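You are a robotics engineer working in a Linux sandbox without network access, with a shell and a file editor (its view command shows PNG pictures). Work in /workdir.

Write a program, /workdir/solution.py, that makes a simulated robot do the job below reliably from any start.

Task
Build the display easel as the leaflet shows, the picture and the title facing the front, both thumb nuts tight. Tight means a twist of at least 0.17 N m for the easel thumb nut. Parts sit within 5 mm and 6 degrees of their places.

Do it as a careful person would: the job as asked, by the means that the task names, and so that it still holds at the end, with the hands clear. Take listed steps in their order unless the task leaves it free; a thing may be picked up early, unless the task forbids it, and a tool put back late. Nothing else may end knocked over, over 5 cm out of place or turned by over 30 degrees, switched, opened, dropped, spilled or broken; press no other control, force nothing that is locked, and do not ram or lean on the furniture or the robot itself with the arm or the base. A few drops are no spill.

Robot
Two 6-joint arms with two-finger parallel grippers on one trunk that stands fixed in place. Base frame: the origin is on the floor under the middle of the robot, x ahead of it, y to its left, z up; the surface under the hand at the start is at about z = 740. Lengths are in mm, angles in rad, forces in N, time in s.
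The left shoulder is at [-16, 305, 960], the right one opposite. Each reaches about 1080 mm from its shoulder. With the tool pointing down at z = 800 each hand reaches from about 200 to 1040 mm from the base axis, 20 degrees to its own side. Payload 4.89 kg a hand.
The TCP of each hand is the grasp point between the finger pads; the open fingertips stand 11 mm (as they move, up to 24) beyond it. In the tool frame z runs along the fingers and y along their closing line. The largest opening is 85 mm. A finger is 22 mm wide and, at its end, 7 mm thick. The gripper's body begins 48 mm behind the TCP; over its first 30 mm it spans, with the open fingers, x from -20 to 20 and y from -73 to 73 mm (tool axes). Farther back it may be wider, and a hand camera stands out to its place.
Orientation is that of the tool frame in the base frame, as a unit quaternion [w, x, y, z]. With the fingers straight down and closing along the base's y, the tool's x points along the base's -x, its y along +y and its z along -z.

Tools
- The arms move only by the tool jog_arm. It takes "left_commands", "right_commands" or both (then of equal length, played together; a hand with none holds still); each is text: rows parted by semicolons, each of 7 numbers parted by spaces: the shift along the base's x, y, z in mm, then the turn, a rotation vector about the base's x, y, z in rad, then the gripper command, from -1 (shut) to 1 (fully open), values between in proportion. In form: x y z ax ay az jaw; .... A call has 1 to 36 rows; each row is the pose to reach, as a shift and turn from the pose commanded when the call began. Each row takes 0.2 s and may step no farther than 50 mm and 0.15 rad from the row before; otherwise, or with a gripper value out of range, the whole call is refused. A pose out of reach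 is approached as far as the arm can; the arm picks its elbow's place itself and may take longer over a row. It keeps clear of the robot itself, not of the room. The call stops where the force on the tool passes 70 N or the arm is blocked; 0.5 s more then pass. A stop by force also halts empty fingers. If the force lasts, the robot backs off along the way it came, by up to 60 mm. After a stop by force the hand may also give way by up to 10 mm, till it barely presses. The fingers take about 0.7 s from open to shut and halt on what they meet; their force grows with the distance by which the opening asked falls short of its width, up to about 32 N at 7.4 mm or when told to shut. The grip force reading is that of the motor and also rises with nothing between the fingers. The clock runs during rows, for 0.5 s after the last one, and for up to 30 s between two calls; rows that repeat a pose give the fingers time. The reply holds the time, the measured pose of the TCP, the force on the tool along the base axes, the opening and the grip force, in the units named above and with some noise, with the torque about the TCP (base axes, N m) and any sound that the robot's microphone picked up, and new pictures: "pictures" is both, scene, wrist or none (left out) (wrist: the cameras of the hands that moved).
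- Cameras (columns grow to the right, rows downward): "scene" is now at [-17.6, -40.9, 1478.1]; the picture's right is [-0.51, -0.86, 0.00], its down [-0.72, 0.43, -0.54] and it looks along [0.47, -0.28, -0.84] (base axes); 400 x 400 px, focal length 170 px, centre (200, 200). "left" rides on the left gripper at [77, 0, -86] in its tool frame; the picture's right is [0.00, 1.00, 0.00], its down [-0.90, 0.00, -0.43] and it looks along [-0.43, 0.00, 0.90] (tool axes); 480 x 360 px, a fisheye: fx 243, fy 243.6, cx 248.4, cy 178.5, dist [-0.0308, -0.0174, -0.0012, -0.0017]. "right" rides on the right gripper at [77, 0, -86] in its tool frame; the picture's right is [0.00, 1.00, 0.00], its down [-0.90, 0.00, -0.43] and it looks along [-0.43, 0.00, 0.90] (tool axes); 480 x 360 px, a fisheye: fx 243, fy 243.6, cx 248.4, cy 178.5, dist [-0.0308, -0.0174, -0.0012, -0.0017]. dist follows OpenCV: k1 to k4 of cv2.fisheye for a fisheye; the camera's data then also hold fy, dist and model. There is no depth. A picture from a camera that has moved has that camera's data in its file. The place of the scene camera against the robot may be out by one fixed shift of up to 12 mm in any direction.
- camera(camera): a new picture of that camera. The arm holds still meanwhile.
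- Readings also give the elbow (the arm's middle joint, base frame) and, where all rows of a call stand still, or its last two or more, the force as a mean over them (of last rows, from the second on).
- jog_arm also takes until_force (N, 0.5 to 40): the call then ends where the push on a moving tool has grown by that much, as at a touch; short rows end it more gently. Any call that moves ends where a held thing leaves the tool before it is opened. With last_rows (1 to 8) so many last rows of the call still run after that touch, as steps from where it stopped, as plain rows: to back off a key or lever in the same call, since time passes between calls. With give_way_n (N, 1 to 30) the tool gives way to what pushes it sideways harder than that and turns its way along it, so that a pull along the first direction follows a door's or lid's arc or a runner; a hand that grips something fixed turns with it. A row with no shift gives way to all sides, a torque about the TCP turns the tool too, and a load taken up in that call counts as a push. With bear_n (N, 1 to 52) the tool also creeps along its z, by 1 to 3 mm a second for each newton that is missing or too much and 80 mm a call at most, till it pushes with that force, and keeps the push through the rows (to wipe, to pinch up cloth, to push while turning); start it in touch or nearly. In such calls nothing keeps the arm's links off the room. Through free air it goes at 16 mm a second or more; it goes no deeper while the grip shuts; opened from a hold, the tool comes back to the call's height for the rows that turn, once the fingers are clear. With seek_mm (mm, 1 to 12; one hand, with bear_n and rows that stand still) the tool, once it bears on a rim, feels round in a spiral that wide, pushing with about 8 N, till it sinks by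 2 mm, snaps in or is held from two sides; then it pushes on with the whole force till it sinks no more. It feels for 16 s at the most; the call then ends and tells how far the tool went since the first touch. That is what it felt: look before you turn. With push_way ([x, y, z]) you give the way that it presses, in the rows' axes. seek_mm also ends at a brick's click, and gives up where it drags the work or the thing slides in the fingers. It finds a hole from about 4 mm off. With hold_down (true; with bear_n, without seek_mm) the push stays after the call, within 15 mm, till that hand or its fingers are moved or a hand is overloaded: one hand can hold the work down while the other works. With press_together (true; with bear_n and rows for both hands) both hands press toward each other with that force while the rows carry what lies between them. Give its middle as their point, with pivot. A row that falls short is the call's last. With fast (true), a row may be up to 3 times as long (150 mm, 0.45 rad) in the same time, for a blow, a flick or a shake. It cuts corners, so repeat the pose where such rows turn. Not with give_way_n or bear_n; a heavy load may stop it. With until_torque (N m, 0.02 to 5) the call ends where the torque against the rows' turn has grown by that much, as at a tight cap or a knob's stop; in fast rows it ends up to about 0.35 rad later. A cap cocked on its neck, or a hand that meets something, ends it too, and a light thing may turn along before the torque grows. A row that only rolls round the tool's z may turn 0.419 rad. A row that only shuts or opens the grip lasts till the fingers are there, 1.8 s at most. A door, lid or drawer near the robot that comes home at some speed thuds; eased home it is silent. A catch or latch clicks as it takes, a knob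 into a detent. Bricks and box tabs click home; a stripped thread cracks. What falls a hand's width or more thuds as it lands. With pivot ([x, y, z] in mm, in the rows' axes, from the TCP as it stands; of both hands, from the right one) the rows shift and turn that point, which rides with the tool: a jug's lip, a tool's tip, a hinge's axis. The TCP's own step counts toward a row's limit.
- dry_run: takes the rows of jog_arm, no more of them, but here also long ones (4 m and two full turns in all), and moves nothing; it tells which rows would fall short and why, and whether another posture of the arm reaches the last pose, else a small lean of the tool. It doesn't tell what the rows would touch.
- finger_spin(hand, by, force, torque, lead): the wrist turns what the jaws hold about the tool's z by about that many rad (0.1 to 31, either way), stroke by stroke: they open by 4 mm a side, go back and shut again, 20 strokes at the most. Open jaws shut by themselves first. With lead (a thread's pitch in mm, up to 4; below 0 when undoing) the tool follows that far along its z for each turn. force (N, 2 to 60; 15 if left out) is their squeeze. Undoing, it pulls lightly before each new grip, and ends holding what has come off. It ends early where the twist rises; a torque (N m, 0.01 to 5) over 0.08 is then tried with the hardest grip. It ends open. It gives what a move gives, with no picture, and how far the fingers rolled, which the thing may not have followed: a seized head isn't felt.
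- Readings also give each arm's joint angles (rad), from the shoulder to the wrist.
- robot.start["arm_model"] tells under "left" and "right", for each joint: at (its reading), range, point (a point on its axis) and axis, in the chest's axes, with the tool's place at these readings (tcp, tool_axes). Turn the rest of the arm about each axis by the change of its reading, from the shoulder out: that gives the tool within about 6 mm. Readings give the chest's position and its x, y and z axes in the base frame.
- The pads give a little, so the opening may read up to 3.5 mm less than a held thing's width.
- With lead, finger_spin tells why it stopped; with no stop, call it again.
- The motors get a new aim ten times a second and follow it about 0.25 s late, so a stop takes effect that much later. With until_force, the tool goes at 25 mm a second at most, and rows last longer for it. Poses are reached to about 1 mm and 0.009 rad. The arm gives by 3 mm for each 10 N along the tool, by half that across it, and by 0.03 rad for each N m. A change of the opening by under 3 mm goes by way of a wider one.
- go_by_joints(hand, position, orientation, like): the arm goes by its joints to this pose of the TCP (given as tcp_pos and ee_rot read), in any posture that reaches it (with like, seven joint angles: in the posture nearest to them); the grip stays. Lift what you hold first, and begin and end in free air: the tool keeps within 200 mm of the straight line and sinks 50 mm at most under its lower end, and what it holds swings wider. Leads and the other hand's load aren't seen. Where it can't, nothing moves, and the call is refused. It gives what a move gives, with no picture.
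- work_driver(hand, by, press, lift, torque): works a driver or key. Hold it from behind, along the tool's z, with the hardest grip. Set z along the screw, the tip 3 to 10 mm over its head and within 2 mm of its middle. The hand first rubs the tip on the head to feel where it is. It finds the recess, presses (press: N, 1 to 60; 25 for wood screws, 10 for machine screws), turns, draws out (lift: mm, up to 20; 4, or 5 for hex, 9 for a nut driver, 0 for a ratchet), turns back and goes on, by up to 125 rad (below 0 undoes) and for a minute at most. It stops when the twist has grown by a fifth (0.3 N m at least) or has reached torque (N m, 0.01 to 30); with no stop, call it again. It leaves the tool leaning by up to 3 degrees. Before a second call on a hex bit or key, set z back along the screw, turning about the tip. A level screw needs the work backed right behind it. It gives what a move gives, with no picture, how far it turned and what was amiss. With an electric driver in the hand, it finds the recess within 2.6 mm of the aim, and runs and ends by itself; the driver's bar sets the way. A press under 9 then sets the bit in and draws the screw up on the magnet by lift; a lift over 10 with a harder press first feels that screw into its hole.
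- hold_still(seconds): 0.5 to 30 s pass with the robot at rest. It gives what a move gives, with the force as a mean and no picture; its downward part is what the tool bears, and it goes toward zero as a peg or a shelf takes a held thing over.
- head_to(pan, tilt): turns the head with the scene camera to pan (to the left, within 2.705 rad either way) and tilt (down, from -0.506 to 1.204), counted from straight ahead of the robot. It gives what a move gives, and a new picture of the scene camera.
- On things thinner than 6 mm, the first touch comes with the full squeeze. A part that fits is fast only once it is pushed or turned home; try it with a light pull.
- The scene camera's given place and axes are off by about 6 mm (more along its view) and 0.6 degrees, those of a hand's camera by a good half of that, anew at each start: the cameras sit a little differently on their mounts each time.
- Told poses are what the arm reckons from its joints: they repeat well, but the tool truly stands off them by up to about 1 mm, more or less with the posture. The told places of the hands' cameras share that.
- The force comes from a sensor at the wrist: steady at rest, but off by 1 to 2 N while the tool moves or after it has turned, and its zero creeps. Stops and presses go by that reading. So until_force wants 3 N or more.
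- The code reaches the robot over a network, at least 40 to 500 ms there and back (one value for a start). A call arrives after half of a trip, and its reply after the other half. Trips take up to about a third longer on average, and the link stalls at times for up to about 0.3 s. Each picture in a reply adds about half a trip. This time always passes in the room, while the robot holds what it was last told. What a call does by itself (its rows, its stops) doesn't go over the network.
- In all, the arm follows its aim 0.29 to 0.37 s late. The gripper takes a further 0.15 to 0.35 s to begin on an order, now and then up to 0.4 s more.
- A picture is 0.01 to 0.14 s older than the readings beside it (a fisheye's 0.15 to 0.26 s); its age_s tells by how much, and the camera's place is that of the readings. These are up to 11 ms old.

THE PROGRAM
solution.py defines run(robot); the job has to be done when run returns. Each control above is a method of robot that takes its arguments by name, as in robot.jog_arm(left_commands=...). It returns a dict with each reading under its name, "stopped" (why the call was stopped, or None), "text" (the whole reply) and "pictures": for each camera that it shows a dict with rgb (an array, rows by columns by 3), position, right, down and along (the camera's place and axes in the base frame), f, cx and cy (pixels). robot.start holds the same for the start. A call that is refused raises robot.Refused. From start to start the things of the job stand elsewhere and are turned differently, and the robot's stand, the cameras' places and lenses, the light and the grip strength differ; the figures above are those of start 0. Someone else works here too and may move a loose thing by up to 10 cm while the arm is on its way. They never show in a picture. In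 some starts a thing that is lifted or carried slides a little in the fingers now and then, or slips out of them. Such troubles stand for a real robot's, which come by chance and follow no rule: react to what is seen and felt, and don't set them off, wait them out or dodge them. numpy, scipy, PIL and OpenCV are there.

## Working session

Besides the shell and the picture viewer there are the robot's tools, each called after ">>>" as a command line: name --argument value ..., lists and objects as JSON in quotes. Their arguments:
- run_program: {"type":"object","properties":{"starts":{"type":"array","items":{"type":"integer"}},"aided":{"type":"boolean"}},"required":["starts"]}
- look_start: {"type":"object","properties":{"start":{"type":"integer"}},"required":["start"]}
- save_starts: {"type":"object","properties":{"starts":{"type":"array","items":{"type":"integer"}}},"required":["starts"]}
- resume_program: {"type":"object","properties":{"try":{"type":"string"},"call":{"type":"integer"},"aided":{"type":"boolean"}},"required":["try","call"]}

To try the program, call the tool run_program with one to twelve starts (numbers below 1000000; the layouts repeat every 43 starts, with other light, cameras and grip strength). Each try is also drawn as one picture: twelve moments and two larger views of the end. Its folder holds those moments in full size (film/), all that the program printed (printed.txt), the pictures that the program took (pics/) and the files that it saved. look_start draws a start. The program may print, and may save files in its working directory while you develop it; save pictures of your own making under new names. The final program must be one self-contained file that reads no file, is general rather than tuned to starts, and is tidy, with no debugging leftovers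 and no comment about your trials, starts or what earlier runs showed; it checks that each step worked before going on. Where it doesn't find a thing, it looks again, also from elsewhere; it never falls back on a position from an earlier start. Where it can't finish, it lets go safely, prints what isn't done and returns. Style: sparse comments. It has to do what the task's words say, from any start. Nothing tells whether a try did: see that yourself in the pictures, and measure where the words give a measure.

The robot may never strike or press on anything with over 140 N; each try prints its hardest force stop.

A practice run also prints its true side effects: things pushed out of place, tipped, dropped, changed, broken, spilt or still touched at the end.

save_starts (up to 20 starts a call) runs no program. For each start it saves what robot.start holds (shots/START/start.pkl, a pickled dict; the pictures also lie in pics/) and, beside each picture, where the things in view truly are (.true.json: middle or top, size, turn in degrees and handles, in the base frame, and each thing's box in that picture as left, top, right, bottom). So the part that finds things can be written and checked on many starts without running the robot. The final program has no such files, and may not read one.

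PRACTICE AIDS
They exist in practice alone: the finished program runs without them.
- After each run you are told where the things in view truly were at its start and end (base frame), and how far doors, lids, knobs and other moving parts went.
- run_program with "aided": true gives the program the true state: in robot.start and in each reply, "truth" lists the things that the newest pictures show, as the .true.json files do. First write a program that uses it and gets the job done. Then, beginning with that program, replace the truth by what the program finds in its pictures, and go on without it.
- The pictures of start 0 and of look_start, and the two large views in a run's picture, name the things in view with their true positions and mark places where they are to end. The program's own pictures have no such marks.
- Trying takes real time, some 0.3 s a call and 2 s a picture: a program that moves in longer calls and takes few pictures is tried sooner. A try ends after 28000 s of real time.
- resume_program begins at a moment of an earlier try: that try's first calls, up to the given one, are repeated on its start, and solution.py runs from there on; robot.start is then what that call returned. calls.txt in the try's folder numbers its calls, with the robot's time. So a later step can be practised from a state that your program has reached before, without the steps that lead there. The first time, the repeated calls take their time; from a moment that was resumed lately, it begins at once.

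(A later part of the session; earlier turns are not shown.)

```bash
cd /workdir; cat src/d_motion.py
```

```text
# ---------------------------------------------------------------- moving

UPPER_ARM, FOREARM, WRIST_SIDE, WRIST_OUT, HAND = 425.0, 392.0, 134.0, 100.0, 242.0
JOINT_RANGE = np.array([[-2.6, -1.3, 0.25, -1.9, 0.3, -3.0], [2.6, 1.9, 2.76, 1.9, 2.84, 3.0]])
WIDE = 85.2


def hand_turn(side, lean):
    """A hand that points down, with its camera to that side and leaning so far toward it (both in degrees)."""
    return turned(side * DEG * Z) @ turned(lean * DEG * Y) @ turned(np.pi * X)


def jaw_for(opening):
    return min(1.0, opening / 42.5 - 1)


def balls(low, high, radius, margin):
    """Spheres that fill a box, as rows of middle, radius and the gap that each must keep."""
    axes = [np.linspace(a + radius, b - radius, 2 + int((b - a - 2 * radius) / (1.9 * radius)))
            if b - a > 2.2 * radius else [(a + b) / 2] for a, b in zip(low, high)]
    return np.array([(*p, radius + margin) for p in itertools.product(*axes)])


def finger_balls(opening):
    y, z = opening / 2, tip_reach(opening)
    one = np.vstack([balls((-11, y, z - 38), (11, y + 7.5, z), 3.75, 0.5),
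                     balls((-7, y + 2, z - 42), (7, y + 13.5, z - 6), 5.75, 0.5),
                     [(x, y + d, z - h, 0.5) for x in (-11, 11) for d in (0, 7.5) for h in (0, 5, 10, 16)]])
    return np.vstack([one, one * [1, -1, 1, 1]])


def hand_balls(opening):
    y, z = opening / 2, tip_reach(opening)
    knee = gripper_knee(opening)
    links = [((y + 25, z - 51), knee, 7), ((y + 7, z - 46), (13, -77), 11), (knee, (28, -84), 7)]
    one = np.array([(x, *p, 10) for a, b, half in links for p in np.linspace(a, b, 4) for x in (-half, half)])
    rim = [(30 * np.cos(a), 30 * np.sin(a), -108, 11) for a in np.arange(12) * np.pi / 6]
    trunk = [(0, 0, -h, 44) for h in range(135, 270, 32)]
    camera = [(82, -6, -99, 20), (82, 6, -99, 20), (62, 0, -109, 9), (48, 0, -115, 9)]
    return np.vstack([one, one * [1, -1, 1, 1], rim, trunk, camera,
                      balls((-20, -36, -100), (20, 36, -50), 12, 2), balls((-54, -16, -123), (-28, 16, -81), 7, 1)])


def body_balls(body):
    out = np.vstack([balls(low, high, max(4, (high - low).min() / 2), 0.5) for low, high in body.shape.boxes])
    return np.column_stack([put(body.T, out[:, :3]), out[:, 3]])


def gap_to(bodies, middles, radii):
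    """The least gap between spheres and bodies; gaps over 40 count as 40."""
    least = 40.0
    radii = np.broadcast_to(radii, middles.shape[:-1]).ravel()
    middles = middles.reshape(-1, 3)
    for body in bodies:
        near = middles[:, 2] - radii < put(body.T, body.shape.corners)[:, 2].max() + least
        if near.any():
            local = (middles[near] - body.T[:3, 3]) @ body.T[:3, :3]
            for low, high in body.shape.boxes:
                out = np.maximum(low - local, local - high)
                least = min(least, (norm(np.maximum(out, 0)) + np.minimum(out.max(1), 0) - radii[near]).min())
    return least


class Arm:
    """One arm. Its angles here: azimuth, shoulder, elbow, wrist pitch, wrist swing and tool roll."""

    def __init__(self, cell, name):
        self.cell, self.name, self.side = cell, name, 1 if name == "left" else -1
        start = cell.reading
        self.base = np.add(start["chest position"], start["arm_model"][name]["point"][0])
        self.camera = Camera(MOUNT)
        self.aim, self.jaw, self.load = self.tool, 1.0, None
        self.rest = self.joints(np.array([[0.6 if self.side > 0 else -0.8, -0.5, 1.6, 0, np.pi / 2, 0]]))[-1][0]

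    @property
    def tool(self):
        w, x, y, z = self.cell.reading[self.name + "_ee_rot"]
        return pose(self.cell.reading[self.name + "_tcp_pos"], Rotation.from_quat([x, y, z, w]).as_rotvec())

    @property
    def opening(self):
        return self.cell.reading[self.name + "_grip_width"]

    @property
    def other(self):
        return next(a for a in self.cell.arms if a is not self)

    def joints(self, q):
        """Elbow, wrist, the normal of the arm's plane, the wrist's axis and the tool poses at the angles q."""
        azimuth, shoulder, elbow, pitch, swing, roll = q.T[..., None]
        out = np.cos(azimuth) * X + np.sin(azimuth) * Y
        inward = self.side * np.cross(out, Z)
        upper, fore, axis, down = (np.sin(a) * out + np.cos(a) * Z
                                   for a in (shoulder, shoulder + elbow, pitch + np.pi / 2, pitch + np.pi))
        knee = self.base + UPPER_ARM * upper
        wrist = knee + FOREARM * fore
        z = np.sin(swing) * down + np.cos(swing) * inward
        x = -np.cos(roll) * axis - np.sin(roll) * np.cross(z, axis)
        T = np.tile(np.eye(4), (len(q), 1, 1))
        T[:, :3] = np.stack([x, np.cross(z, x), z, wrist + WRIST_SIDE * inward + WRIST_OUT * axis + HAND * z], -1)
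        return knee, wrist, inward, axis, T

    def solve(self, poses):
        """The angles for these tool poses."""
        T = np.reshape(poses, (-1, 4, 4))
        x, z = T[:, :3, 0], T[:, :3, 2]
        w = T[:, :3, 3] - HAND * z - self.base
        azimuth = np.arctan2(w[:, 1], w[:, 0]) + self.side * np.arcsin(np.minimum(WRIST_SIDE / norm(w[:, :2]), 1))
        out = np.cos(azimuth)[:, None] * X + np.sin(azimuth)[:, None] * Y
        inward = self.side * np.cross(out, Z)
        axis = self.side * unit(np.cross(inward, z))
        w = w - WRIST_OUT * axis
        far, up = (w * out).sum(1), w[:, 2]
        elbow = np.arccos(np.clip((far ** 2 + up ** 2 - UPPER_ARM ** 2 - FOREARM ** 2) / (2 * UPPER_ARM * FOREARM), -1, 1))
        shoulder = np.arctan2(far, up) - np.arctan2(FOREARM * np.sin(elbow), UPPER_ARM + FOREARM * np.cos(elbow))
        return np.column_stack([azimuth, shoulder, elbow, np.arctan2(-axis[:, 2], (axis * out).sum(1)),
                                np.arccos(np.clip((z * inward).sum(1), -1, 1)),
                                np.arctan2(-(x * np.cross(z, axis)).sum(1), -(x * axis).sum(1))])

    def link_balls(self, q):
        knee, wrist, inward, axis, _ = self.joints(q)
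        base = self.base + 0 * knee
        bones = [(base - 140 * Z, base + 15 * Z, 64, 3), (base + 60 * inward, base + 158 * inward, 62, 3),
                 (base + 138 * inward, knee + 138 * inward, 53, 9), (knee + 27 * inward, knee + 147 * inward, 58, 3),
                 (knee + 7 * inward, wrist + 7 * inward, 41, 10), (wrist - 13 * inward, wrist + 127 * inward, 41, 4),
                 (wrist + WRIST_SIDE * inward - 12 * axis, wrist + WRIST_SIDE * inward + 110 * axis, 41, 4)]
        middles = np.concatenate([np.linspace(a, b, n, axis=1) for a, b, _, n in bones], 1)
        return middles, np.concatenate([[r] * n for _, _, r, n in bones])

    def whole(self, T):
        """Coarse spheres round the links and the hand."""
        middles, radii = self.link_balls(self.solve(T))
        hand = put(np.reshape(T, (-1, 4, 4)), [(0, 0, -200), (0, 0, -140), (0, 0, -70), (0, 0, -15), (82, 0, -99)])
        return np.concatenate([middles, hand], 1), np.r_[radii, 48, 55, 75, 60, 28]

    def gap_to_arm(self, poses, other_at):
        (mine, r1), (theirs, r2) = self.whole(poses), self.other.whole(other_at)
        return (norm(mine[:, :, None] - theirs[0]) - r1[:, None] - r2).min() - 25

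    def clearance(self, poses, opening, ignore=(), load=None, near=(), other_at=None):
        """The least room to spare over these tool poses. The fingers may touch the bodies in near."""
        T = np.reshape(poses, (-1, 4, 4))
        q = self.solve(T)
        if len(q) > 1 and abs(np.diff(q, axis=0)).max() > 2:
            return -999.0
        stretch = UPPER_ARM * np.sin(q[:, 1]) + FOREARM * np.sin(q[:, 1] + q[:, 2])
        least = min(400 * np.minimum(q - JOINT_RANGE[0], JOINT_RANGE[1] - q).min(), stretch.min() - 110)
        if least < -40:
            return least
        things = [b for b in self.cell.obstacles if b not in ignore]
        middles, radii = self.link_balls(q)
        least = min(least, gap_to(things, middles[:, 6:], radii[6:] + 12))
        pieces = [(hand_balls(opening), things), (finger_balls(opening), [b for b in things if b not in near])]
        for piece, bodies in pieces + ([(body_balls(load), pieces[1][1])] if load else []):
            if least > -40:
                least = min(least, gap_to(bodies, put(T, piece[:, :3]), piece[:, 3]))
        if least > -40:
            mine, radii = self.whole(T)
            own = norm(mine[:, -9:, None] - mine[:, None, :15]) - radii[-9:, None] - radii[:15]
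            least = min(least, own.min() - 5, self.gap_to_arm(T, self.other.rest if other_at is None else other_at))
        return least

    def sweep(self, A, B):
        """Tool poses from A to B with all joints turning evenly."""
        q = self.solve([A, B])
        count = 2 + int(max(abs(q[1] - q[0]).max() / 0.08, apart(A, B)[0] / 15))
        return self.joints(np.linspace(q[0], q[1], count))[-1]

    def route(self, A, B, opening, load=None, ignore=(), other_at=None):
        """A free way from A to B, as a list of tool poses, or None."""
        def room(poses):
            return self.clearance(poses, opening, ignore, load, other_at=other_at)

        here, there = min(room(A), 10) - 1, min(room(B), 10) - 1
        if there < -1.5:
            return None
        need = min(here, there)
        shifts = [self.cell.table.T[:3, :3] @ (x, y, up) for up in (0, 30, 70, 120, 180, 250, 330)
                  for x, y in ((0, 0), (0, -70), (0, -150), (-30, 0))]
        ends = [[(norm(s), pose(s) @ T) for s in shifts] for T in (A, B)]
        ways = sorted(itertools.product(range(len(shifts)), repeat=2),
                      key=lambda w: ends[0][w[0]][0] + ends[1][w[1]][0]
                      + norm(ends[0][w[0]][1][:3, 3] - ends[1][w[1]][1][:3, 3]))
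        known, trees = {}, [[A[None]], [B[None]]]
        for way in ways:
            for end, (T, least) in enumerate(((A, here), (B, there))):
                if (end, way[end]) not in known:
                    P = ends[end][way[end]][1]
                    known[end, way[end]] = room(P) if room(lines(T, P)) >= least else -999
                    trees[end] += [lines(T, P)] * bool(known[end, way[end]] >= 8)
            P, Q = ends[0][way[0]][1], ends[1][way[1]][1]
            wanted = need if apart(A, B)[0] < 90 and not any(way) else 8
            if min(known[0, way[0]], known[1, way[1]]) >= wanted:
                across = self.sweep(P, Q)
                if room(across[::4]) >= wanted and room(across) >= wanted:
                    return np.concatenate([lines(A, P), across, lines(Q, B)])
        return self.detour(trees, lambda poses: room(poses[::-4]) >= 8 and room(poses) >= 8)

    def detour(self, trees, free):
        """Grows two trees of ways by random steps till they can be joined."""
        chance = self.cell.chance
        for k in range(240 * all(len(tree) > 1 for tree in trees)):
            way = trees[k % 2][chance.integers(len(trees[k % 2]))]
            onward = self.sweep(way[-1], self.joints(self.solve(way[-1]) + chance.normal(0, 0.25, 6))[-1][0])
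            if free(onward):
                trees[k % 2].append(np.concatenate([way, onward]))
                mate = min(trees[1 - k % 2], key=lambda w: norm(w[-1, :3, 3] - onward[-1, :3, 3]) + 10 * len(w))
                first, last = (mate, trees[1][-1]) if k % 2 else (trees[0][-1], mate)
                if free(self.sweep(first[-1], last[-1])):
                    return np.concatenate([first, self.sweep(first[-1], last[-1]), last[::-1]])
        return None

    def jog(self, poses, **options):
        """One call through these commanded poses."""
        T = np.reshape(poses, (-1, 4, 4))
        rows = np.column_stack([T[:, :3, 3] - self.aim[:3, 3], rotvec(T @ inv(self.aim)), np.full(len(T), self.jaw)])
        text = "; ".join(" ".join(f"{v:.4f}" for v in row) for row in rows)
        reply = self.cell.call("jog_arm", **{self.name + "_commands": text}, **options)
        short = "out of reach" in reply["text"]
        self.aim = self.tool if reply["stopped"] or short or "bear_n" in options else T[-1]
        if self.load and reply["stopped"] and "force" not in reply["stopped"] and "bear_n" not in options:
            note(self, 'STOP')  #D
            self.cell.call("hold_still", seconds=1)
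        if self.load and self.opening < self.load.width - 5:
            lost, self.load = self.load, None
            raise Slip(lost.shape, put(self.tool, lost.middle))
        if short or (reply["stopped"] and not {"until_force", "until_torque", "bear_n"} & set(options)):
            raise Trouble(reply["stopped"] or "a pose was out of reach")
        return reply

    def follow(self, poses, pace, **options):
        """Goes along the poses at about pace mm a row, easing in and out."""
        T = np.concatenate([[self.aim], np.reshape(poses, (-1, 4, 4))])
        effort = np.maximum(norm(np.diff(T[:, :3, 3], axis=0)) / pace,
                            norm(rotvec(T[1:] @ inv(T[:-1]))) / min(0.135, pace / 250)) + 1e-6
        marks = np.r_[0, np.cumsum(effort)]
        steps = np.r_[0.3, 0.7, np.ones(max(0, int(marks[-1]) - 1)), 0.7, 0.3] if marks[-1] > 0.5 else np.ones(1)
        at = np.interp(np.cumsum(steps) / steps.sum() * marks[-1], marks, np.arange(len(T)))
        index = np.minimum(at.astype(int), len(T) - 2)
        rows = [blend(T[i], T[i + 1], [a - i])[0] for i, a in zip(index, at)]
        rows += [T[-1]] * (3 if "pictures" in options else 1)
        pieces = np.array_split(rows, 1 + (len(rows) - 1) // 22)
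        for piece in pieces[:-1]:
            self.jog(piece)
        return self.jog(pieces[-1], **options)

    def go(self, target, opening=None, **options):
        """Goes to the pose by a free way; with an opening, the empty fingers take it where there is room."""
        narrow, wide = sorted((self.opening, opening or self.opening))
        way = self.route(self.tool, target, narrow, self.load)
        if way is None:
            raise Trouble(f"no free way for the {self.name} arm")
        if self.gap_to_arm(way, self.other.tool) < 25 and apart(self.other.tool, self.other.rest)[0] > 20:
            self.other.park()
        cramped = wide - narrow > 3 and self.clearance(way, wide) < 5
        if cramped and opening == wide:
            self.follow(way[1:], 46)
            return self.set_opening(opening, **options)
        if cramped:
            self.set_opening(opening)
        if opening:
            self.jaw = jaw_for(opening)
        return self.follow(way[1:], 32 if self.load else 46, **options)

    def park(self):
        way = self.route(self.tool, self.rest, self.opening, self.load, other_at=self.other.tool)
        if way is None:
            raise Trouble(f"the {self.name} arm cannot get out of the way")
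        self.follow(way[1:], 46)

    def set_opening(self, opening, **options):
        self.jaw = jaw_for(opening)
        return self.jog([self.aim] * 3, **options)

    def settle(self, target):
        """Trims the aim till the tool stands at the target, as nearly as its joints allow."""
        for _ in range(3):
            shift, turn = apart(self.tool, target)
            if shift < 0.7 and turn < 0.008:
                return
            self.jog(blend(self.aim, target @ inv(self.tool) @ self.aim, [1 - 0.3 / max(shift, 1)] * 2))

    def reach(self, shift, force, pace=3.0, **options):
        """Moves straight till it is there or meets something; returns how much of the way is left."""
        start, length = self.tool[:3, 3], norm(shift)
        count = int(np.clip(length / pace + 1, 2, 35))
        self.jog(blend(self.aim, pose(shift) @ self.aim, np.arange(1, count + 1) / count), until_force=force, **options)
        return length - (self.tool[:3, 3] - start) @ unit(shift)

    def view(self):
        """The newest picture of this hand."""
        view = View(self.cell.reading["pictures"][self.name], self.camera, self.opening)
        view.tool[:3, 3] = self.tool[:3, 3]
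        return view

    def look_from(self, target, opening=None):
        self.go(target, opening, pictures="wrist")
        return self.view()
```

```bash
cd /workdir; cat src/g_plan.py src/h_hand.py
```

```text
# ---------------------------------------------------------------- planning

HOVER = 55.0
SPARE = 50.0  # the cost of a grip that only serves a part which has rolled over


class Grip:
    """A way to hold a part: T is the tool's pose in the part's frame, with the fingertips at tip."""

    def __init__(self, tip, side, lean, width, cost=0.0):
        self.T = pose(tip) @ hand_turn(side, lean) @ pose(-tip_reach(width) * Z)
        self.width, self.cost = width, cost


def corner_drop(lean):
    """How far the lower corner of a leaning fingertip is below its middle."""
    return 11 * abs(np.sin(lean * DEG))


PLINTH.grips = [Grip((0, 14.5, 25.2), side, 0, 81) for side in (0, 180)]
POST.grips = [Grip(put(turned(side * DEG * Z), (corner_drop(90 - lean) - 6.5, 0, 100)), side, lean, 16,
                   abs(lean - 55) / 5 + SPARE * (side != -90))
              for side in (-90, 0, 180) for lean in (45, 52, 60, 68, 76)]
PEG.grips = [Grip((0, -10.5, 1.2 + corner_drop(lean)), -90, lean, 20, lean - 26) for lean in (26, 33)]
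LEDGE.grips = [Grip((-23.5 * s, 0, 2), 90 - 90 * s, 0, 44) for s in (1, -1)]
PICTURE.grips = [Grip((16 * s, 0, 76), 90 - 90 * s, 0, 16) for s in (1, -1)]
CLAMP.grips = [Grip((0, 0, 2), side, 0, 30) for side in (0, 180)]
RAIL.grips = [Grip((0, 0, 1.5), side, 0, 24) for side in (0, 180)]
WASHER.grips = [Grip((0, 0, 0.8), side, 0, 22, abs(side + 90) / 10) for side in (-90, -45, -135)]
NUT.grips = [Grip((0, 0, 2), side, 0, 24.5, abs(side + 90) / 10) for side in (-90, -45, -135)]
TITLE.grips = [Grip((0, 2, RECESS_DEPTH + 1.5 + corner_drop(lean)), -90, lean, 64, lean - 16) for lean in (16, 24)]
for _shape, _axis, _count in ((POST, Z, 2), (PEG, Y, 2), (LEDGE, Z, 2), (CLAMP, Z, 2), (RAIL, Z, 2),
                              (WASHER, Z, 12), (NUT, Z, 12)):
    _shape.likenesses = [about(_shape.middle, 2 * np.pi * k / _count * _axis) for k in range(_count)]
for _shape in (RAIL, WASHER):
    _shape.likenesses += [about(_shape.middle, np.pi * X) @ _turn for _turn in _shape.likenesses]


class Step:
    """Fitting one part. In the plinth's frame: its seat, the stroke that takes it there, and the hand's way out."""

    def __init__(self, name, shape, seat, stroke, way_out):
        self.name, self.shape, self.seat = name, shape, pose(seat)
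        self.travel, self.way, self.way_out = norm(stroke), unit(stroke), np.array(way_out, float)
        self.placed, self.rolled = False, 0.0


def leaflet_steps():
    def pair(shape, y, z, *rest):
        return [Step(f"{side} {shape.name}", shape, (x, y, z), *rest) for side, x in (("right", SPAN), ("left", -SPAN))]

    def single(shape, y, z, *rest):
        return [Step(shape.name, shape, (0, y, z), *rest)]

    foot = PLINTH.high[2] - SOCKET_DEPTH
    shoulder, tip, peg = foot + SHOULDER, foot + STUD_TIP, foot + SLOT - 4.5
    ledge = peg + 9.2
    picture = ledge + LEDGE.high[2] - GROOVE_DEPTH
    clamp = picture + PICTURE.high[2] - CLAMP_GROOVE_DEPTH
    washer = shoulder + RAIL.high[2]
    nut = washer + WASHER.high[2]
    return (pair(POST, POST_Y, foot, -SOCKET_DEPTH * Z, (0, -20, 22))
            + pair(PEG, POST_Y - 8, peg, 28 * Y, (0, -15, 30))
            + single(LEDGE, POST_Y, ledge, (ledge - tip) * Z, (0, 0, 190))
            + single(PICTURE, POST_Y, picture, -GROOVE_DEPTH * Z, (0, 0, 50))
            + single(CLAMP, POST_Y, clamp, (clamp - tip) * Z, (0, 0, 50))
            + single(RAIL, POST_Y, shoulder, (shoulder - tip) * Z, (0, 0, 40))
            + pair(WASHER, POST_Y, washer, (washer - tip) * Z, (0, 0, 35))
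            + pair(NUT, POST_Y, nut, (nut - tip) * Z, (0, 0, 35))
            + single(TITLE, RECESS_Y, PLINTH.high[2] - RECESS_DEPTH, -RECESS_DEPTH * Z, (0, -20, 35)))


class Hold:
    """One arm with one grip on a part; hand is the tool's pose in the frame of the part as it lies."""

    def __init__(self, arm, grip, hand, opening, cost):
        self.arm, self.grip, self.hand, self.opening, self.cost = arm, grip, hand, opening, cost
        self.held = hand


def crowding(room):
    return 0.6 * max(0.0, 12 - room)


def hold_for(arm, part, T, grip, likeness=np.eye(4), need=1.5):
    """How the arm would take the part, lying at T, with this grip; None if there is no room."""
    hand = likeness @ grip.T
    at = T @ hand
    if at[2, 2] > -0.45 or abs(at[2, 1]) > 0.3:
        return None
    poses = [at, raised(at, 20), raised(at, HOVER)]
    for play, cost in ((20, 0), (12, 2), (7, 6)):
        opening = min(WIDE, grip.width + play)
        room = arm.clearance(poses, opening, ignore=[part], near=arm.cell.under(part))
        if room > need:
            cost += arm.cell.chance.uniform(0, 4 * arm.cell.troubles)
            return Hold(arm, grip, hand, opening, grip.cost + cost + crowding(room) + abs(arm.solve(at)[0, 5]))
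        if room < need - 8:
            break
    return None


def stroke_room(arm, step, plinth, grip_pose, width):
    start, end, out = (plinth @ pose(shift) @ step.seat @ grip_pose
                       for shift in (-(step.travel + 35) * step.way, 0 * Z, step.way_out))
    room = arm.clearance(lines(start, end, out), width + 16, ignore=arm.cell.built[:1 if step.shape is POST else None])
    if step.shape is NUT:
        hand = hand_balls(width + 16)
        spun = end @ turned(np.arange(12)[:, None] * np.pi / 6 * Z)
        room = min(room, gap_to(arm.cell.fixed, put(spun, hand[:, :3]), hand[:, 3] + 5))
    return room


def seatings(cell, step, plinth):
    """The arms and grips with which the step's part can be put in, each with a cost."""
    for arm, grip in itertools.product(cell.arms, step.shape.grips):
        room = stroke_room(arm, step, plinth, grip.T, grip.width)
        if room > 3:
            yield arm, grip, crowding(room) + abs(arm.solve(plinth @ step.seat @ grip.T)[0, 5])


def direct_holds(part, T, seats, need=1.5):
    """The holds on the part, lying at T, that suit one of the seatings."""
    for (arm, grip, cost), likeness in itertools.product(seats, part.shape.likenesses):
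        hold = hold_for(arm, part, T, grip, likeness, need)
        if hold:
            hold.cost += cost + norm(arm.tool[:3, 3] - T[:3, 3]) / 200
            hold.held = grip.T
            yield hold


def plain_holds(cell, part):
    """Ways to lift the part just to set it down elsewhere."""
    level, (length, width, height) = resting(part.shape, part.T)
    turns = part.shape.likenesses[:6] if part.shape in (WASHER, NUT) and abs(part.T[2, 2]) > 0.9 else [np.eye(4)]
    # Leaning fingers take the thin washer near their lower corners.
    grips = [Grip((x - 6 * (height < 7) * np.sign(lean) * np.cos(side * DEG), 0, max(0.9, height - 22) + corner_drop(lean)),
                  side, lean, width, abs(lean) / 4 + abs(x) / 8)
             for x in ((0, 45, -45, 80, -80) if length > 150 else (0,)) for side in (0, 180)
             for lean in (0, 12, -12, 26, -26) if abs(lean) < 3 * height]
    if part.shape is PLINTH:
        level, grips = np.eye(4), PLINTH.grips
    holds = [hold_for(arm, part, part.T, grip, turn @ level) for arm in cell.arms for grip in grips for turn in turns]
    return [h for h in holds if h and h.grip.width < WIDE - 3]


def next_tops(shape, T):
    """The sides that may come to the top next as a part at T is turned upright; none if it is upright."""
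    goals = [Z, -Z] if shape in (RAIL, PEG, WASHER) else [Z]
    stages = {PEG: [Y], NUT: [X, -X, Y, -Y], WASHER: goals, TITLE: goals}.get(shape, [X, -X])
    up = resting(shape, T)[0][:3, 2]
    return [] if shape is POST or max(goals @ up) > 0.9 else goals if max(stages @ up) > 0.9 else stages


def turning_holds(cell, part, T, need=1.5):
    """Holds with which the part, lying at T, can be turned a stage toward upright, to the pose hold.end."""
    shape = part.shape
    level, size = resting(shape, T)
    for top in next_tops(shape, T):
        pivot = frame(put(level, size * Z / 2), top, level[:3, 2])
        # A small part falls flat by itself from a slant.
        turn = np.arccos(top @ pivot[:3, 2]) / DEG - 25 * abs(top[2]) * (shape.length < 70)
        after = turned(-turn * DEG * Y) @ inv(pivot)
        heights = np.array([size[2] / 2, -put(after, shape.vertices)[:, 2].min()])
        width = np.ptp(bulk(shape) @ pivot[:3, 1])
        palm = hand_balls(width)[hand_balls(width)[:, 2] < -60]
        for share in (0.5, 0.42, 0.58, 0.33, 0.67) if width < 70 else ():
            leans = np.array([share, 1 - share]) * turn
            through = min(heights / np.cos(leans * DEG))
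            depth = min(28 - through, *(heights - 1.2 - corner_drop(leans)) / np.cos(leans * DEG))
            for side, lean in ((0, leans[0]), (180, -leans[0])):
                grip = Grip(put(turned(leans[0] * DEG * Y), -depth * Z), side, lean, width, 30 - 2 * (through + depth))
                if gap_to([Body(shape, inv(pivot @ grip.T))], palm[:, :3], palm[:, 3]) > 5:
                    for hold in filter(None, (hold_for(arm, part, T, grip, pivot, need) for arm in cell.arms)):
                        hold.end = raised(levelled(shape, T) @ pivot @ after, heights[1] - heights[0])
                        yield hold


def turned_place(cell, part):
    """A hold on the part and a free pose, a stage nearer to upright, to which it can bring it; or None."""
    holds = sorted(turning_holds(cell, part, part.T), key=lambda h: h.cost)[:24]
    for places in itertools.zip_longest(*[free_places(cell, part, hold.end) for hold in holds]):
        for hold, end in zip(holds, places):
            if end is not None and hold.arm.clearance([end @ hold.hand, raised(end @ hold.hand, HOVER)],
                                                      hold.grip.width + 16, ignore=[part], near=[cell.table]) > 3:
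                if not next_tops(part.shape, end) or any(turning_holds(cell, part, end, 8)):
                    return hold, end
    return None


def slides(cell, part):
    """Ways to press the fingertips on the part to slide it over the table."""
    level, (length, _, height) = resting(part.shape, part.T)
    opening, sides = (70, (90, -90)) if length > 100 else (4, range(0, 360, 45))
    found = []
    spots = (0, 55, -55) if length > 200 else (0,)
    for arm, x, side, lean in itertools.product(cell.arms, spots, sides, (18, -18, 30, -30, 42, -42)):
        corner = 11 * np.sign(lean) * hand_turn(side, lean)[:3, 0]
        grip = Grip(x * X + height * Z - corner, side, lean, opening)
        at = part.T @ level @ grip.T
        room = arm.clearance([at, raised(at, HOVER)], opening, ignore=[part], near=cell.under(part))
        if room > 3:
            found.append(Hold(arm, None, level @ grip.T, opening, 25 + abs(lean) / 4 + abs(x) / 5 + 2 * crowding(room)))
    return found


def is_free(cell, part, T, gap):
    """Whether the part would lie on the table at T, that far from all else."""
    corners = put(inv(cell.table.T) @ T, part.shape.corners)
    if (abs(corners[..., :2]) > TABLE.high[:2] - 2 * gap).any():
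        return False
    spheres = body_balls(Body(part.shape, np.eye(4)))
    others = [b for b in cell.obstacles if b is not part and b is not cell.table]
    return gap_to(others, put(T, spheres[:, :3]), spheres[:, 3]) > gap


def free_places(cell, part, start):
    """The level moves of the pose start at which the part would lie free, the nearest first."""
    middle = put(start, part.shape.middle)
    moves = np.array(list(itertools.product(range(-600, 601, 25), range(-425, 426, 25),
                                            range(-180, 180, 60 if part.shape in (WASHER, NUT) else 20))))
    moves = moves[(abs(moves[:, :2] + put(inv(cell.table.T), middle)[:2]) < TABLE.high[:2] - 40).all(1)]
    effort = norm(moves[:, :2]) + abs(moves[:, 2]) * (0.8 if part.shape.length > 100 else 0.3)
    for x, y, yaw in moves[effort.argsort()[:4000]]:
        T = pose(cell.table.T[:3, :2] @ (x, y)) @ about(middle, yaw * DEG * Z) @ start
        if is_free(cell, part, T, 4 if part.shape is PLINTH else 10):
            yield T


def better_place(cell, part, suits):
    """A hold, and the nearest pose that suits to which it can bring the part; or None."""
    holds = []
    for group in (plain_holds(cell, part), slides(cell, part) if part.shape not in (PLINTH, PICTURE) else []):
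        for arm in cell.arms:
            holds += sorted((h for h in group if h.arm is arm), key=lambda h: h.cost)[:5]
    holds.sort(key=lambda h: h.cost)
    for T in free_places(cell, part, levelled(part.shape, part.T)) if holds else ():
        can_slide = (not holds[-1].grip and apart(part.T, T)[1] < 0.9 and part.T[2, 3] - T[2, 3] < 4
                     and is_free(cell, part, lines(part.T, T), -4))
        if (holds[0].grip or can_slide) and suits(T):
            for hold in (h for h in holds if h.grip or can_slide):
                at = T @ hold.hand
                poses = [at, raised(at, HOVER)] if hold.grip else lines(part.T @ hold.hand, at, raised(at, HOVER))
                if hold.arm.clearance(poses, hold.opening, ignore=[part], near=[cell.table]) > 2.5:
                    return hold, T
    return None

# ---------------------------------------------------------------- handling

class Load(Body):
    """A part in the fingers: taken is how it sat there at first, and source is where it came from."""

    def __init__(self, shape, T, arm, grip):
        super().__init__(shape, T, held=True)
        self.width, self.taken, self.source, self.grip = arm.opening, T, arm.tool @ T, grip
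        self.tries, self.balked = 0, False
        self.look = as_seen(self, arm.view(), arm.cell.built[1:])


def confirm(cell, part, view):
    """Trims the pose of a loose part from close by; it may have been moved since it was last seen."""
    shape, others = part.shape, [b for b in cell.loose + cell.built if b is not part]
    trials = [refit(t, [view], {0: (9, 1.5), 1: (9, 1.5)}, level_slack(part), others, level_pivot(t), 0.02)
              for t in ([part, end_for_end(part)] if shape in LOPSIDED else [part])]
    seen = max(trials, key=lambda t: evidence(t, [view], others) + 5 * (t is trials[0]))
    log('confirm #%d' % len(LOG), shape.name, seen.middle - part.middle, '%.2f %.0f q' % (seen.match, seen.seen), *['%.2f/%.0f' % (t.quality, evidence(t, [view], others)) for t in trials], err(cell, seen))  #D
    if seen.match > 0.5 and has_hue(seen, view):
        part.T = seen.T
        if seen is trials[0]:
            return
    elif shape is PLINTH or shape in cell.fallen:
        cell.survey(part.middle)
    else:
        cell.loose.remove(part)
        known = [cell.leaflet] + [b for b in others if b.shape is not STAND or shape is not PICTURE]
        for moved in find(shape, 1, [view], cell.table, known, cell.plinth):
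            cell.add(moved)
    raise Trouble(f"the {shape.name} is not as it was")


def see_load(arm, view):
    """Follows the held part, which may have slid down in the fingers or swung between them."""
    load, others = arm.load, arm.cell.built[1:]
    pivot = inv(load.T) @ frame(15 * Z, X, -view.tool[2, :3] * [1, 0, 1])
    swing = min(0.06, 2.5 / norm(load.shape.high - load.shape.middle))
    same = fit(Body(load.look, load.T, True), [view], [0.2, 0.2, 0.5, 0.002, 0.15 * swing, 0.002], others,
               pivot=pivot, reaches=(3, 2, 2))
    trials = [same] + [search(Body(load.look, load.T, True), [view], {0: (far, 1.5), 2: (12, 1), 4: (turn, swing)},
                              [0.5, 0.2, 2, 0.002, 0.15 * swing, 0.002], others, pivot=pivot)
                       for far, turn, least in ((0, 0, 25), (3, 0.25, 25 + load.shape.length / 5))
                       if same.quality < 0.8 and same.seen > least]
    moves = [apart(t.T @ pivot, same.T @ pivot) for t in trials]
    merits = [t.quality + 0.08 * (t is same) - 0.008 * shift - 0.6 * turn for t, (shift, turn) in zip(trials, moves)]
    best = trials[np.argmax(merits)]
    HELD.append((len(LOG), arm.name, load.shape.name, load.T, load.first))  #D
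    D = inv(load.T @ pivot) @ best.T @ pivot  #D
    if best.match > 0.5:
        load.T = best.T
    load.match = best.match  #D
    if best is not same or norm(D[:3, 3]) > .6 or norm(rotvec(D)) > .012 or best.match <= .5: log(' inhand #%d' % len(LOG), 'SLID' * (best is not same), D[:3, 3], '%.1f s%.0f q' % (rotvec(D)[1] / DEG, same.seen), *['%.2f' % t.quality for t in trials], err(arm.cell, Body(load.shape, arm.tool @ load.T)))  #D


def grasp(cell, part, hold, way_out):
    """Goes the last of the way to the part and shuts the fingers on it."""
    arm, at = hold.arm, part.T @ hold.hand
    arm.settle(pose(way_out) @ at)
    try:
        if arm.reach(-way_out, 6) > 2.5:
            raise Trouble(f"the fingers met something on the way to the {part.shape.name}")
        if cell.reading["stopped"]:
            arm.follow([raised(arm.aim, 1 + tip_reach(hold.grip.width) - tip_reach(arm.opening))], 3)
        arm.set_opening(hold.grip.width - 12 if hold.grip.width > 50 else 0, pictures="wrist")
        note(arm, 'shut')  #D
        # Only its cross edges show whether a bar is still where it was along its length.
        level = resting(part.shape, part.T)[0]
        ends = fit(Body(part.shape, part.T), [arm.view()], [2, 2, 0.3, 0, 0, 0.02],
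                   [b for b in cell.loose + cell.built if b is not part],
                   abs(part.shape.samples[:, 3:6] @ level[:3, 0]) < 0.7, level, (4, 3, 2))
        if not -3.6 < arm.opening - hold.grip.width < 2 or (ends.seen > 3 and ends.match < 0.46 - 0.1 * cell.troubles):
            log(' missed', ends.match, ends.seen)  #D
            raise Trouble(f"the fingers missed the {part.shape.name}")
    except Trouble:
        arm.set_opening(max(hold.opening, arm.opening + 8 * (arm.opening < hold.opening - 2)))
        arm.follow([pose(way_out) @ at, raised(pose(way_out) @ at, 30)], 16)
        raise
    arm.load = Load(part.shape, pose((inv(arm.tool) @ at)[:3, 3] * [1, 0, 1]) @ inv(hold.held), arm, hold.grip)
    arm.load.first = len(LOG), arm.load.T  #D


def pick(cell, part, hold):
    arm = hold.arm
    confirm(cell, part, arm.look_from(raised(part.T @ hold.hand, HOVER), hold.opening))
    drop = min(resting(part.shape, part.T)[1][2], 24) + 5
    arm.follow([raised(part.T @ hold.hand, drop)], 16)
    grasp(cell, part, hold, drop * Z)
    (cell.built if part.shape is PLINTH else cell.loose).remove(part)
    arm.follow([raised(arm.aim, 35)], 12, pictures="wrist")
    see_load(arm, arm.view())


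def let_go(arm, opening, way_out, **options):
    arm.aim, arm.load = arm.tool, None
    arm.set_opening(opening)
    arm.follow([pose(way_out) @ arm.aim], 14, **options)


def set_down(cell, arm, T, play=12):
    part = Body(arm.load.shape, levelled(arm.load.shape, T))
    see_load(arm, arm.look_from(raised(T, 35) @ inv(arm.load.T)))
    arm.follow([raised(T, 22) @ inv(arm.load.T)], 12)
    left = arm.reach(-24.5 * Z, 5, 1.5)
    for force in (5, 8, 12):
        if left > 11:
            left = arm.reach(-left * Z, force, 1.5)
    if left > 11:
        cell.fallen.add(part.shape)
        if not arm.load.balked:
            arm.load.balked = True
            arm.follow([raised(arm.aim, 25)], 12)
            cell.survey()
            raise Trouble(f"the {part.shape.name} met something before it was down")
    note(arm, 'down')  #D
    if part.shape is PLINTH:
        cell.plinth, cell.built, cell.site = part, [part], None
    else:
        cell.add(part)
    let_go(arm, arm.opening + play, HOVER * Z)


def put_back(cell, arm):
    """Lays the held part on the table, as near as can be to where it came from."""
    for T in free_places(cell, arm.load, levelled(arm.load.shape, arm.load.source)):
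        at = T @ inv(arm.load.T)
        if arm.clearance([at, raised(at, HOVER)], min(WIDE, arm.opening + 8), near=[cell.table]) > 2:
            return set_down(cell, arm, T, 8)
    raise Trouble(f"there is no room to lay the {arm.load.shape.name} down")


def slide(cell, part, hold, T):
    arm = hold.arm
    confirm(cell, part, arm.look_from(raised(part.T @ hold.hand, HOVER), hold.opening))
    arm.follow([raised(part.T @ hold.hand, 8)], 16)
    arm.reach(-16 * Z, 5, 1.5)
    note(arm, 'touch')  #D
    end = T @ inv(part.T) @ arm.aim
    count = int(np.clip(apart(arm.aim, end)[0] / 6, 12, 34))
    arm.jog(blend(arm.aim, end, np.r_[0, np.linspace(0, 1, count)]), bear_n=6, push_way=[0, 0, -1])
    note(arm, 'slid')  #D
    part.T = T
    arm.reach(12 * Z, 20)
    arm.follow([raised(end, HOVER)], 16)


def turn_over(cell, part):
    """Turns a part that has tumbled a stage toward upright, or else brings it to where there is more room for that."""
    def choice(T, need):
        return len(list(turning_holds(cell, part, T, need)))

    plan = turned_place(cell, part)
    if plan is None:
        now = choice(part.T, 1.5)
        return rearrange(cell, part, lambda T: choice(T, 10) > now)
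    hold, end = plan
    log('turn_over', part.shape.name, hold.arm.name, part.T[2, :3], end[2, :3], put(end, part.shape.middle) - part.middle)  #D
    pick(cell, part, hold)
    set_down(cell, hold.arm, end, 16)
    return True


def rearrange(cell, part, suits):
    """Brings the part to a pose that suits, or else clears another part out of the way to one."""
    def distance(shape, T):
        return norm(needed[:, None, :3] - body_balls(Body(shape, T))[:, :3]).min()

    plan = better_place(cell, part, suits)
    if plan is None:
        everything = cell.loose
        others = [b for b in everything if b is not part and b.shape not in (PICTURE, STAND)]
        cell.loose = [b for b in everything if b not in others]
        wish = better_place(cell, part, suits)
        cell.loose = everything
        needed = np.vstack([body_balls(part), body_balls(Body(part.shape, wish[1] if wish else part.T))])
        for part in sorted(others, key=lambda b: distance(b.shape, b.T)):
            if distance(part.shape, part.T) < 100:
                plan = better_place(cell, part, lambda T: distance(part.shape, T) > 110)
                if plan:
                    break
    if plan is None:
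        return False
    hold, T = plan
    log('rearrange', part.shape.name, hold.arm.name, 'carry' if hold.grip else 'slide', put(T, part.shape.middle) - part.middle, rotvec(T @ inv(part.T)) / DEG)  #D
    if hold.grip:
        pick(cell, part, hold)
        set_down(cell, hold.arm, T, hold.opening - hold.grip.width)
    else:
        slide(cell, part, hold, T)
    return True
```

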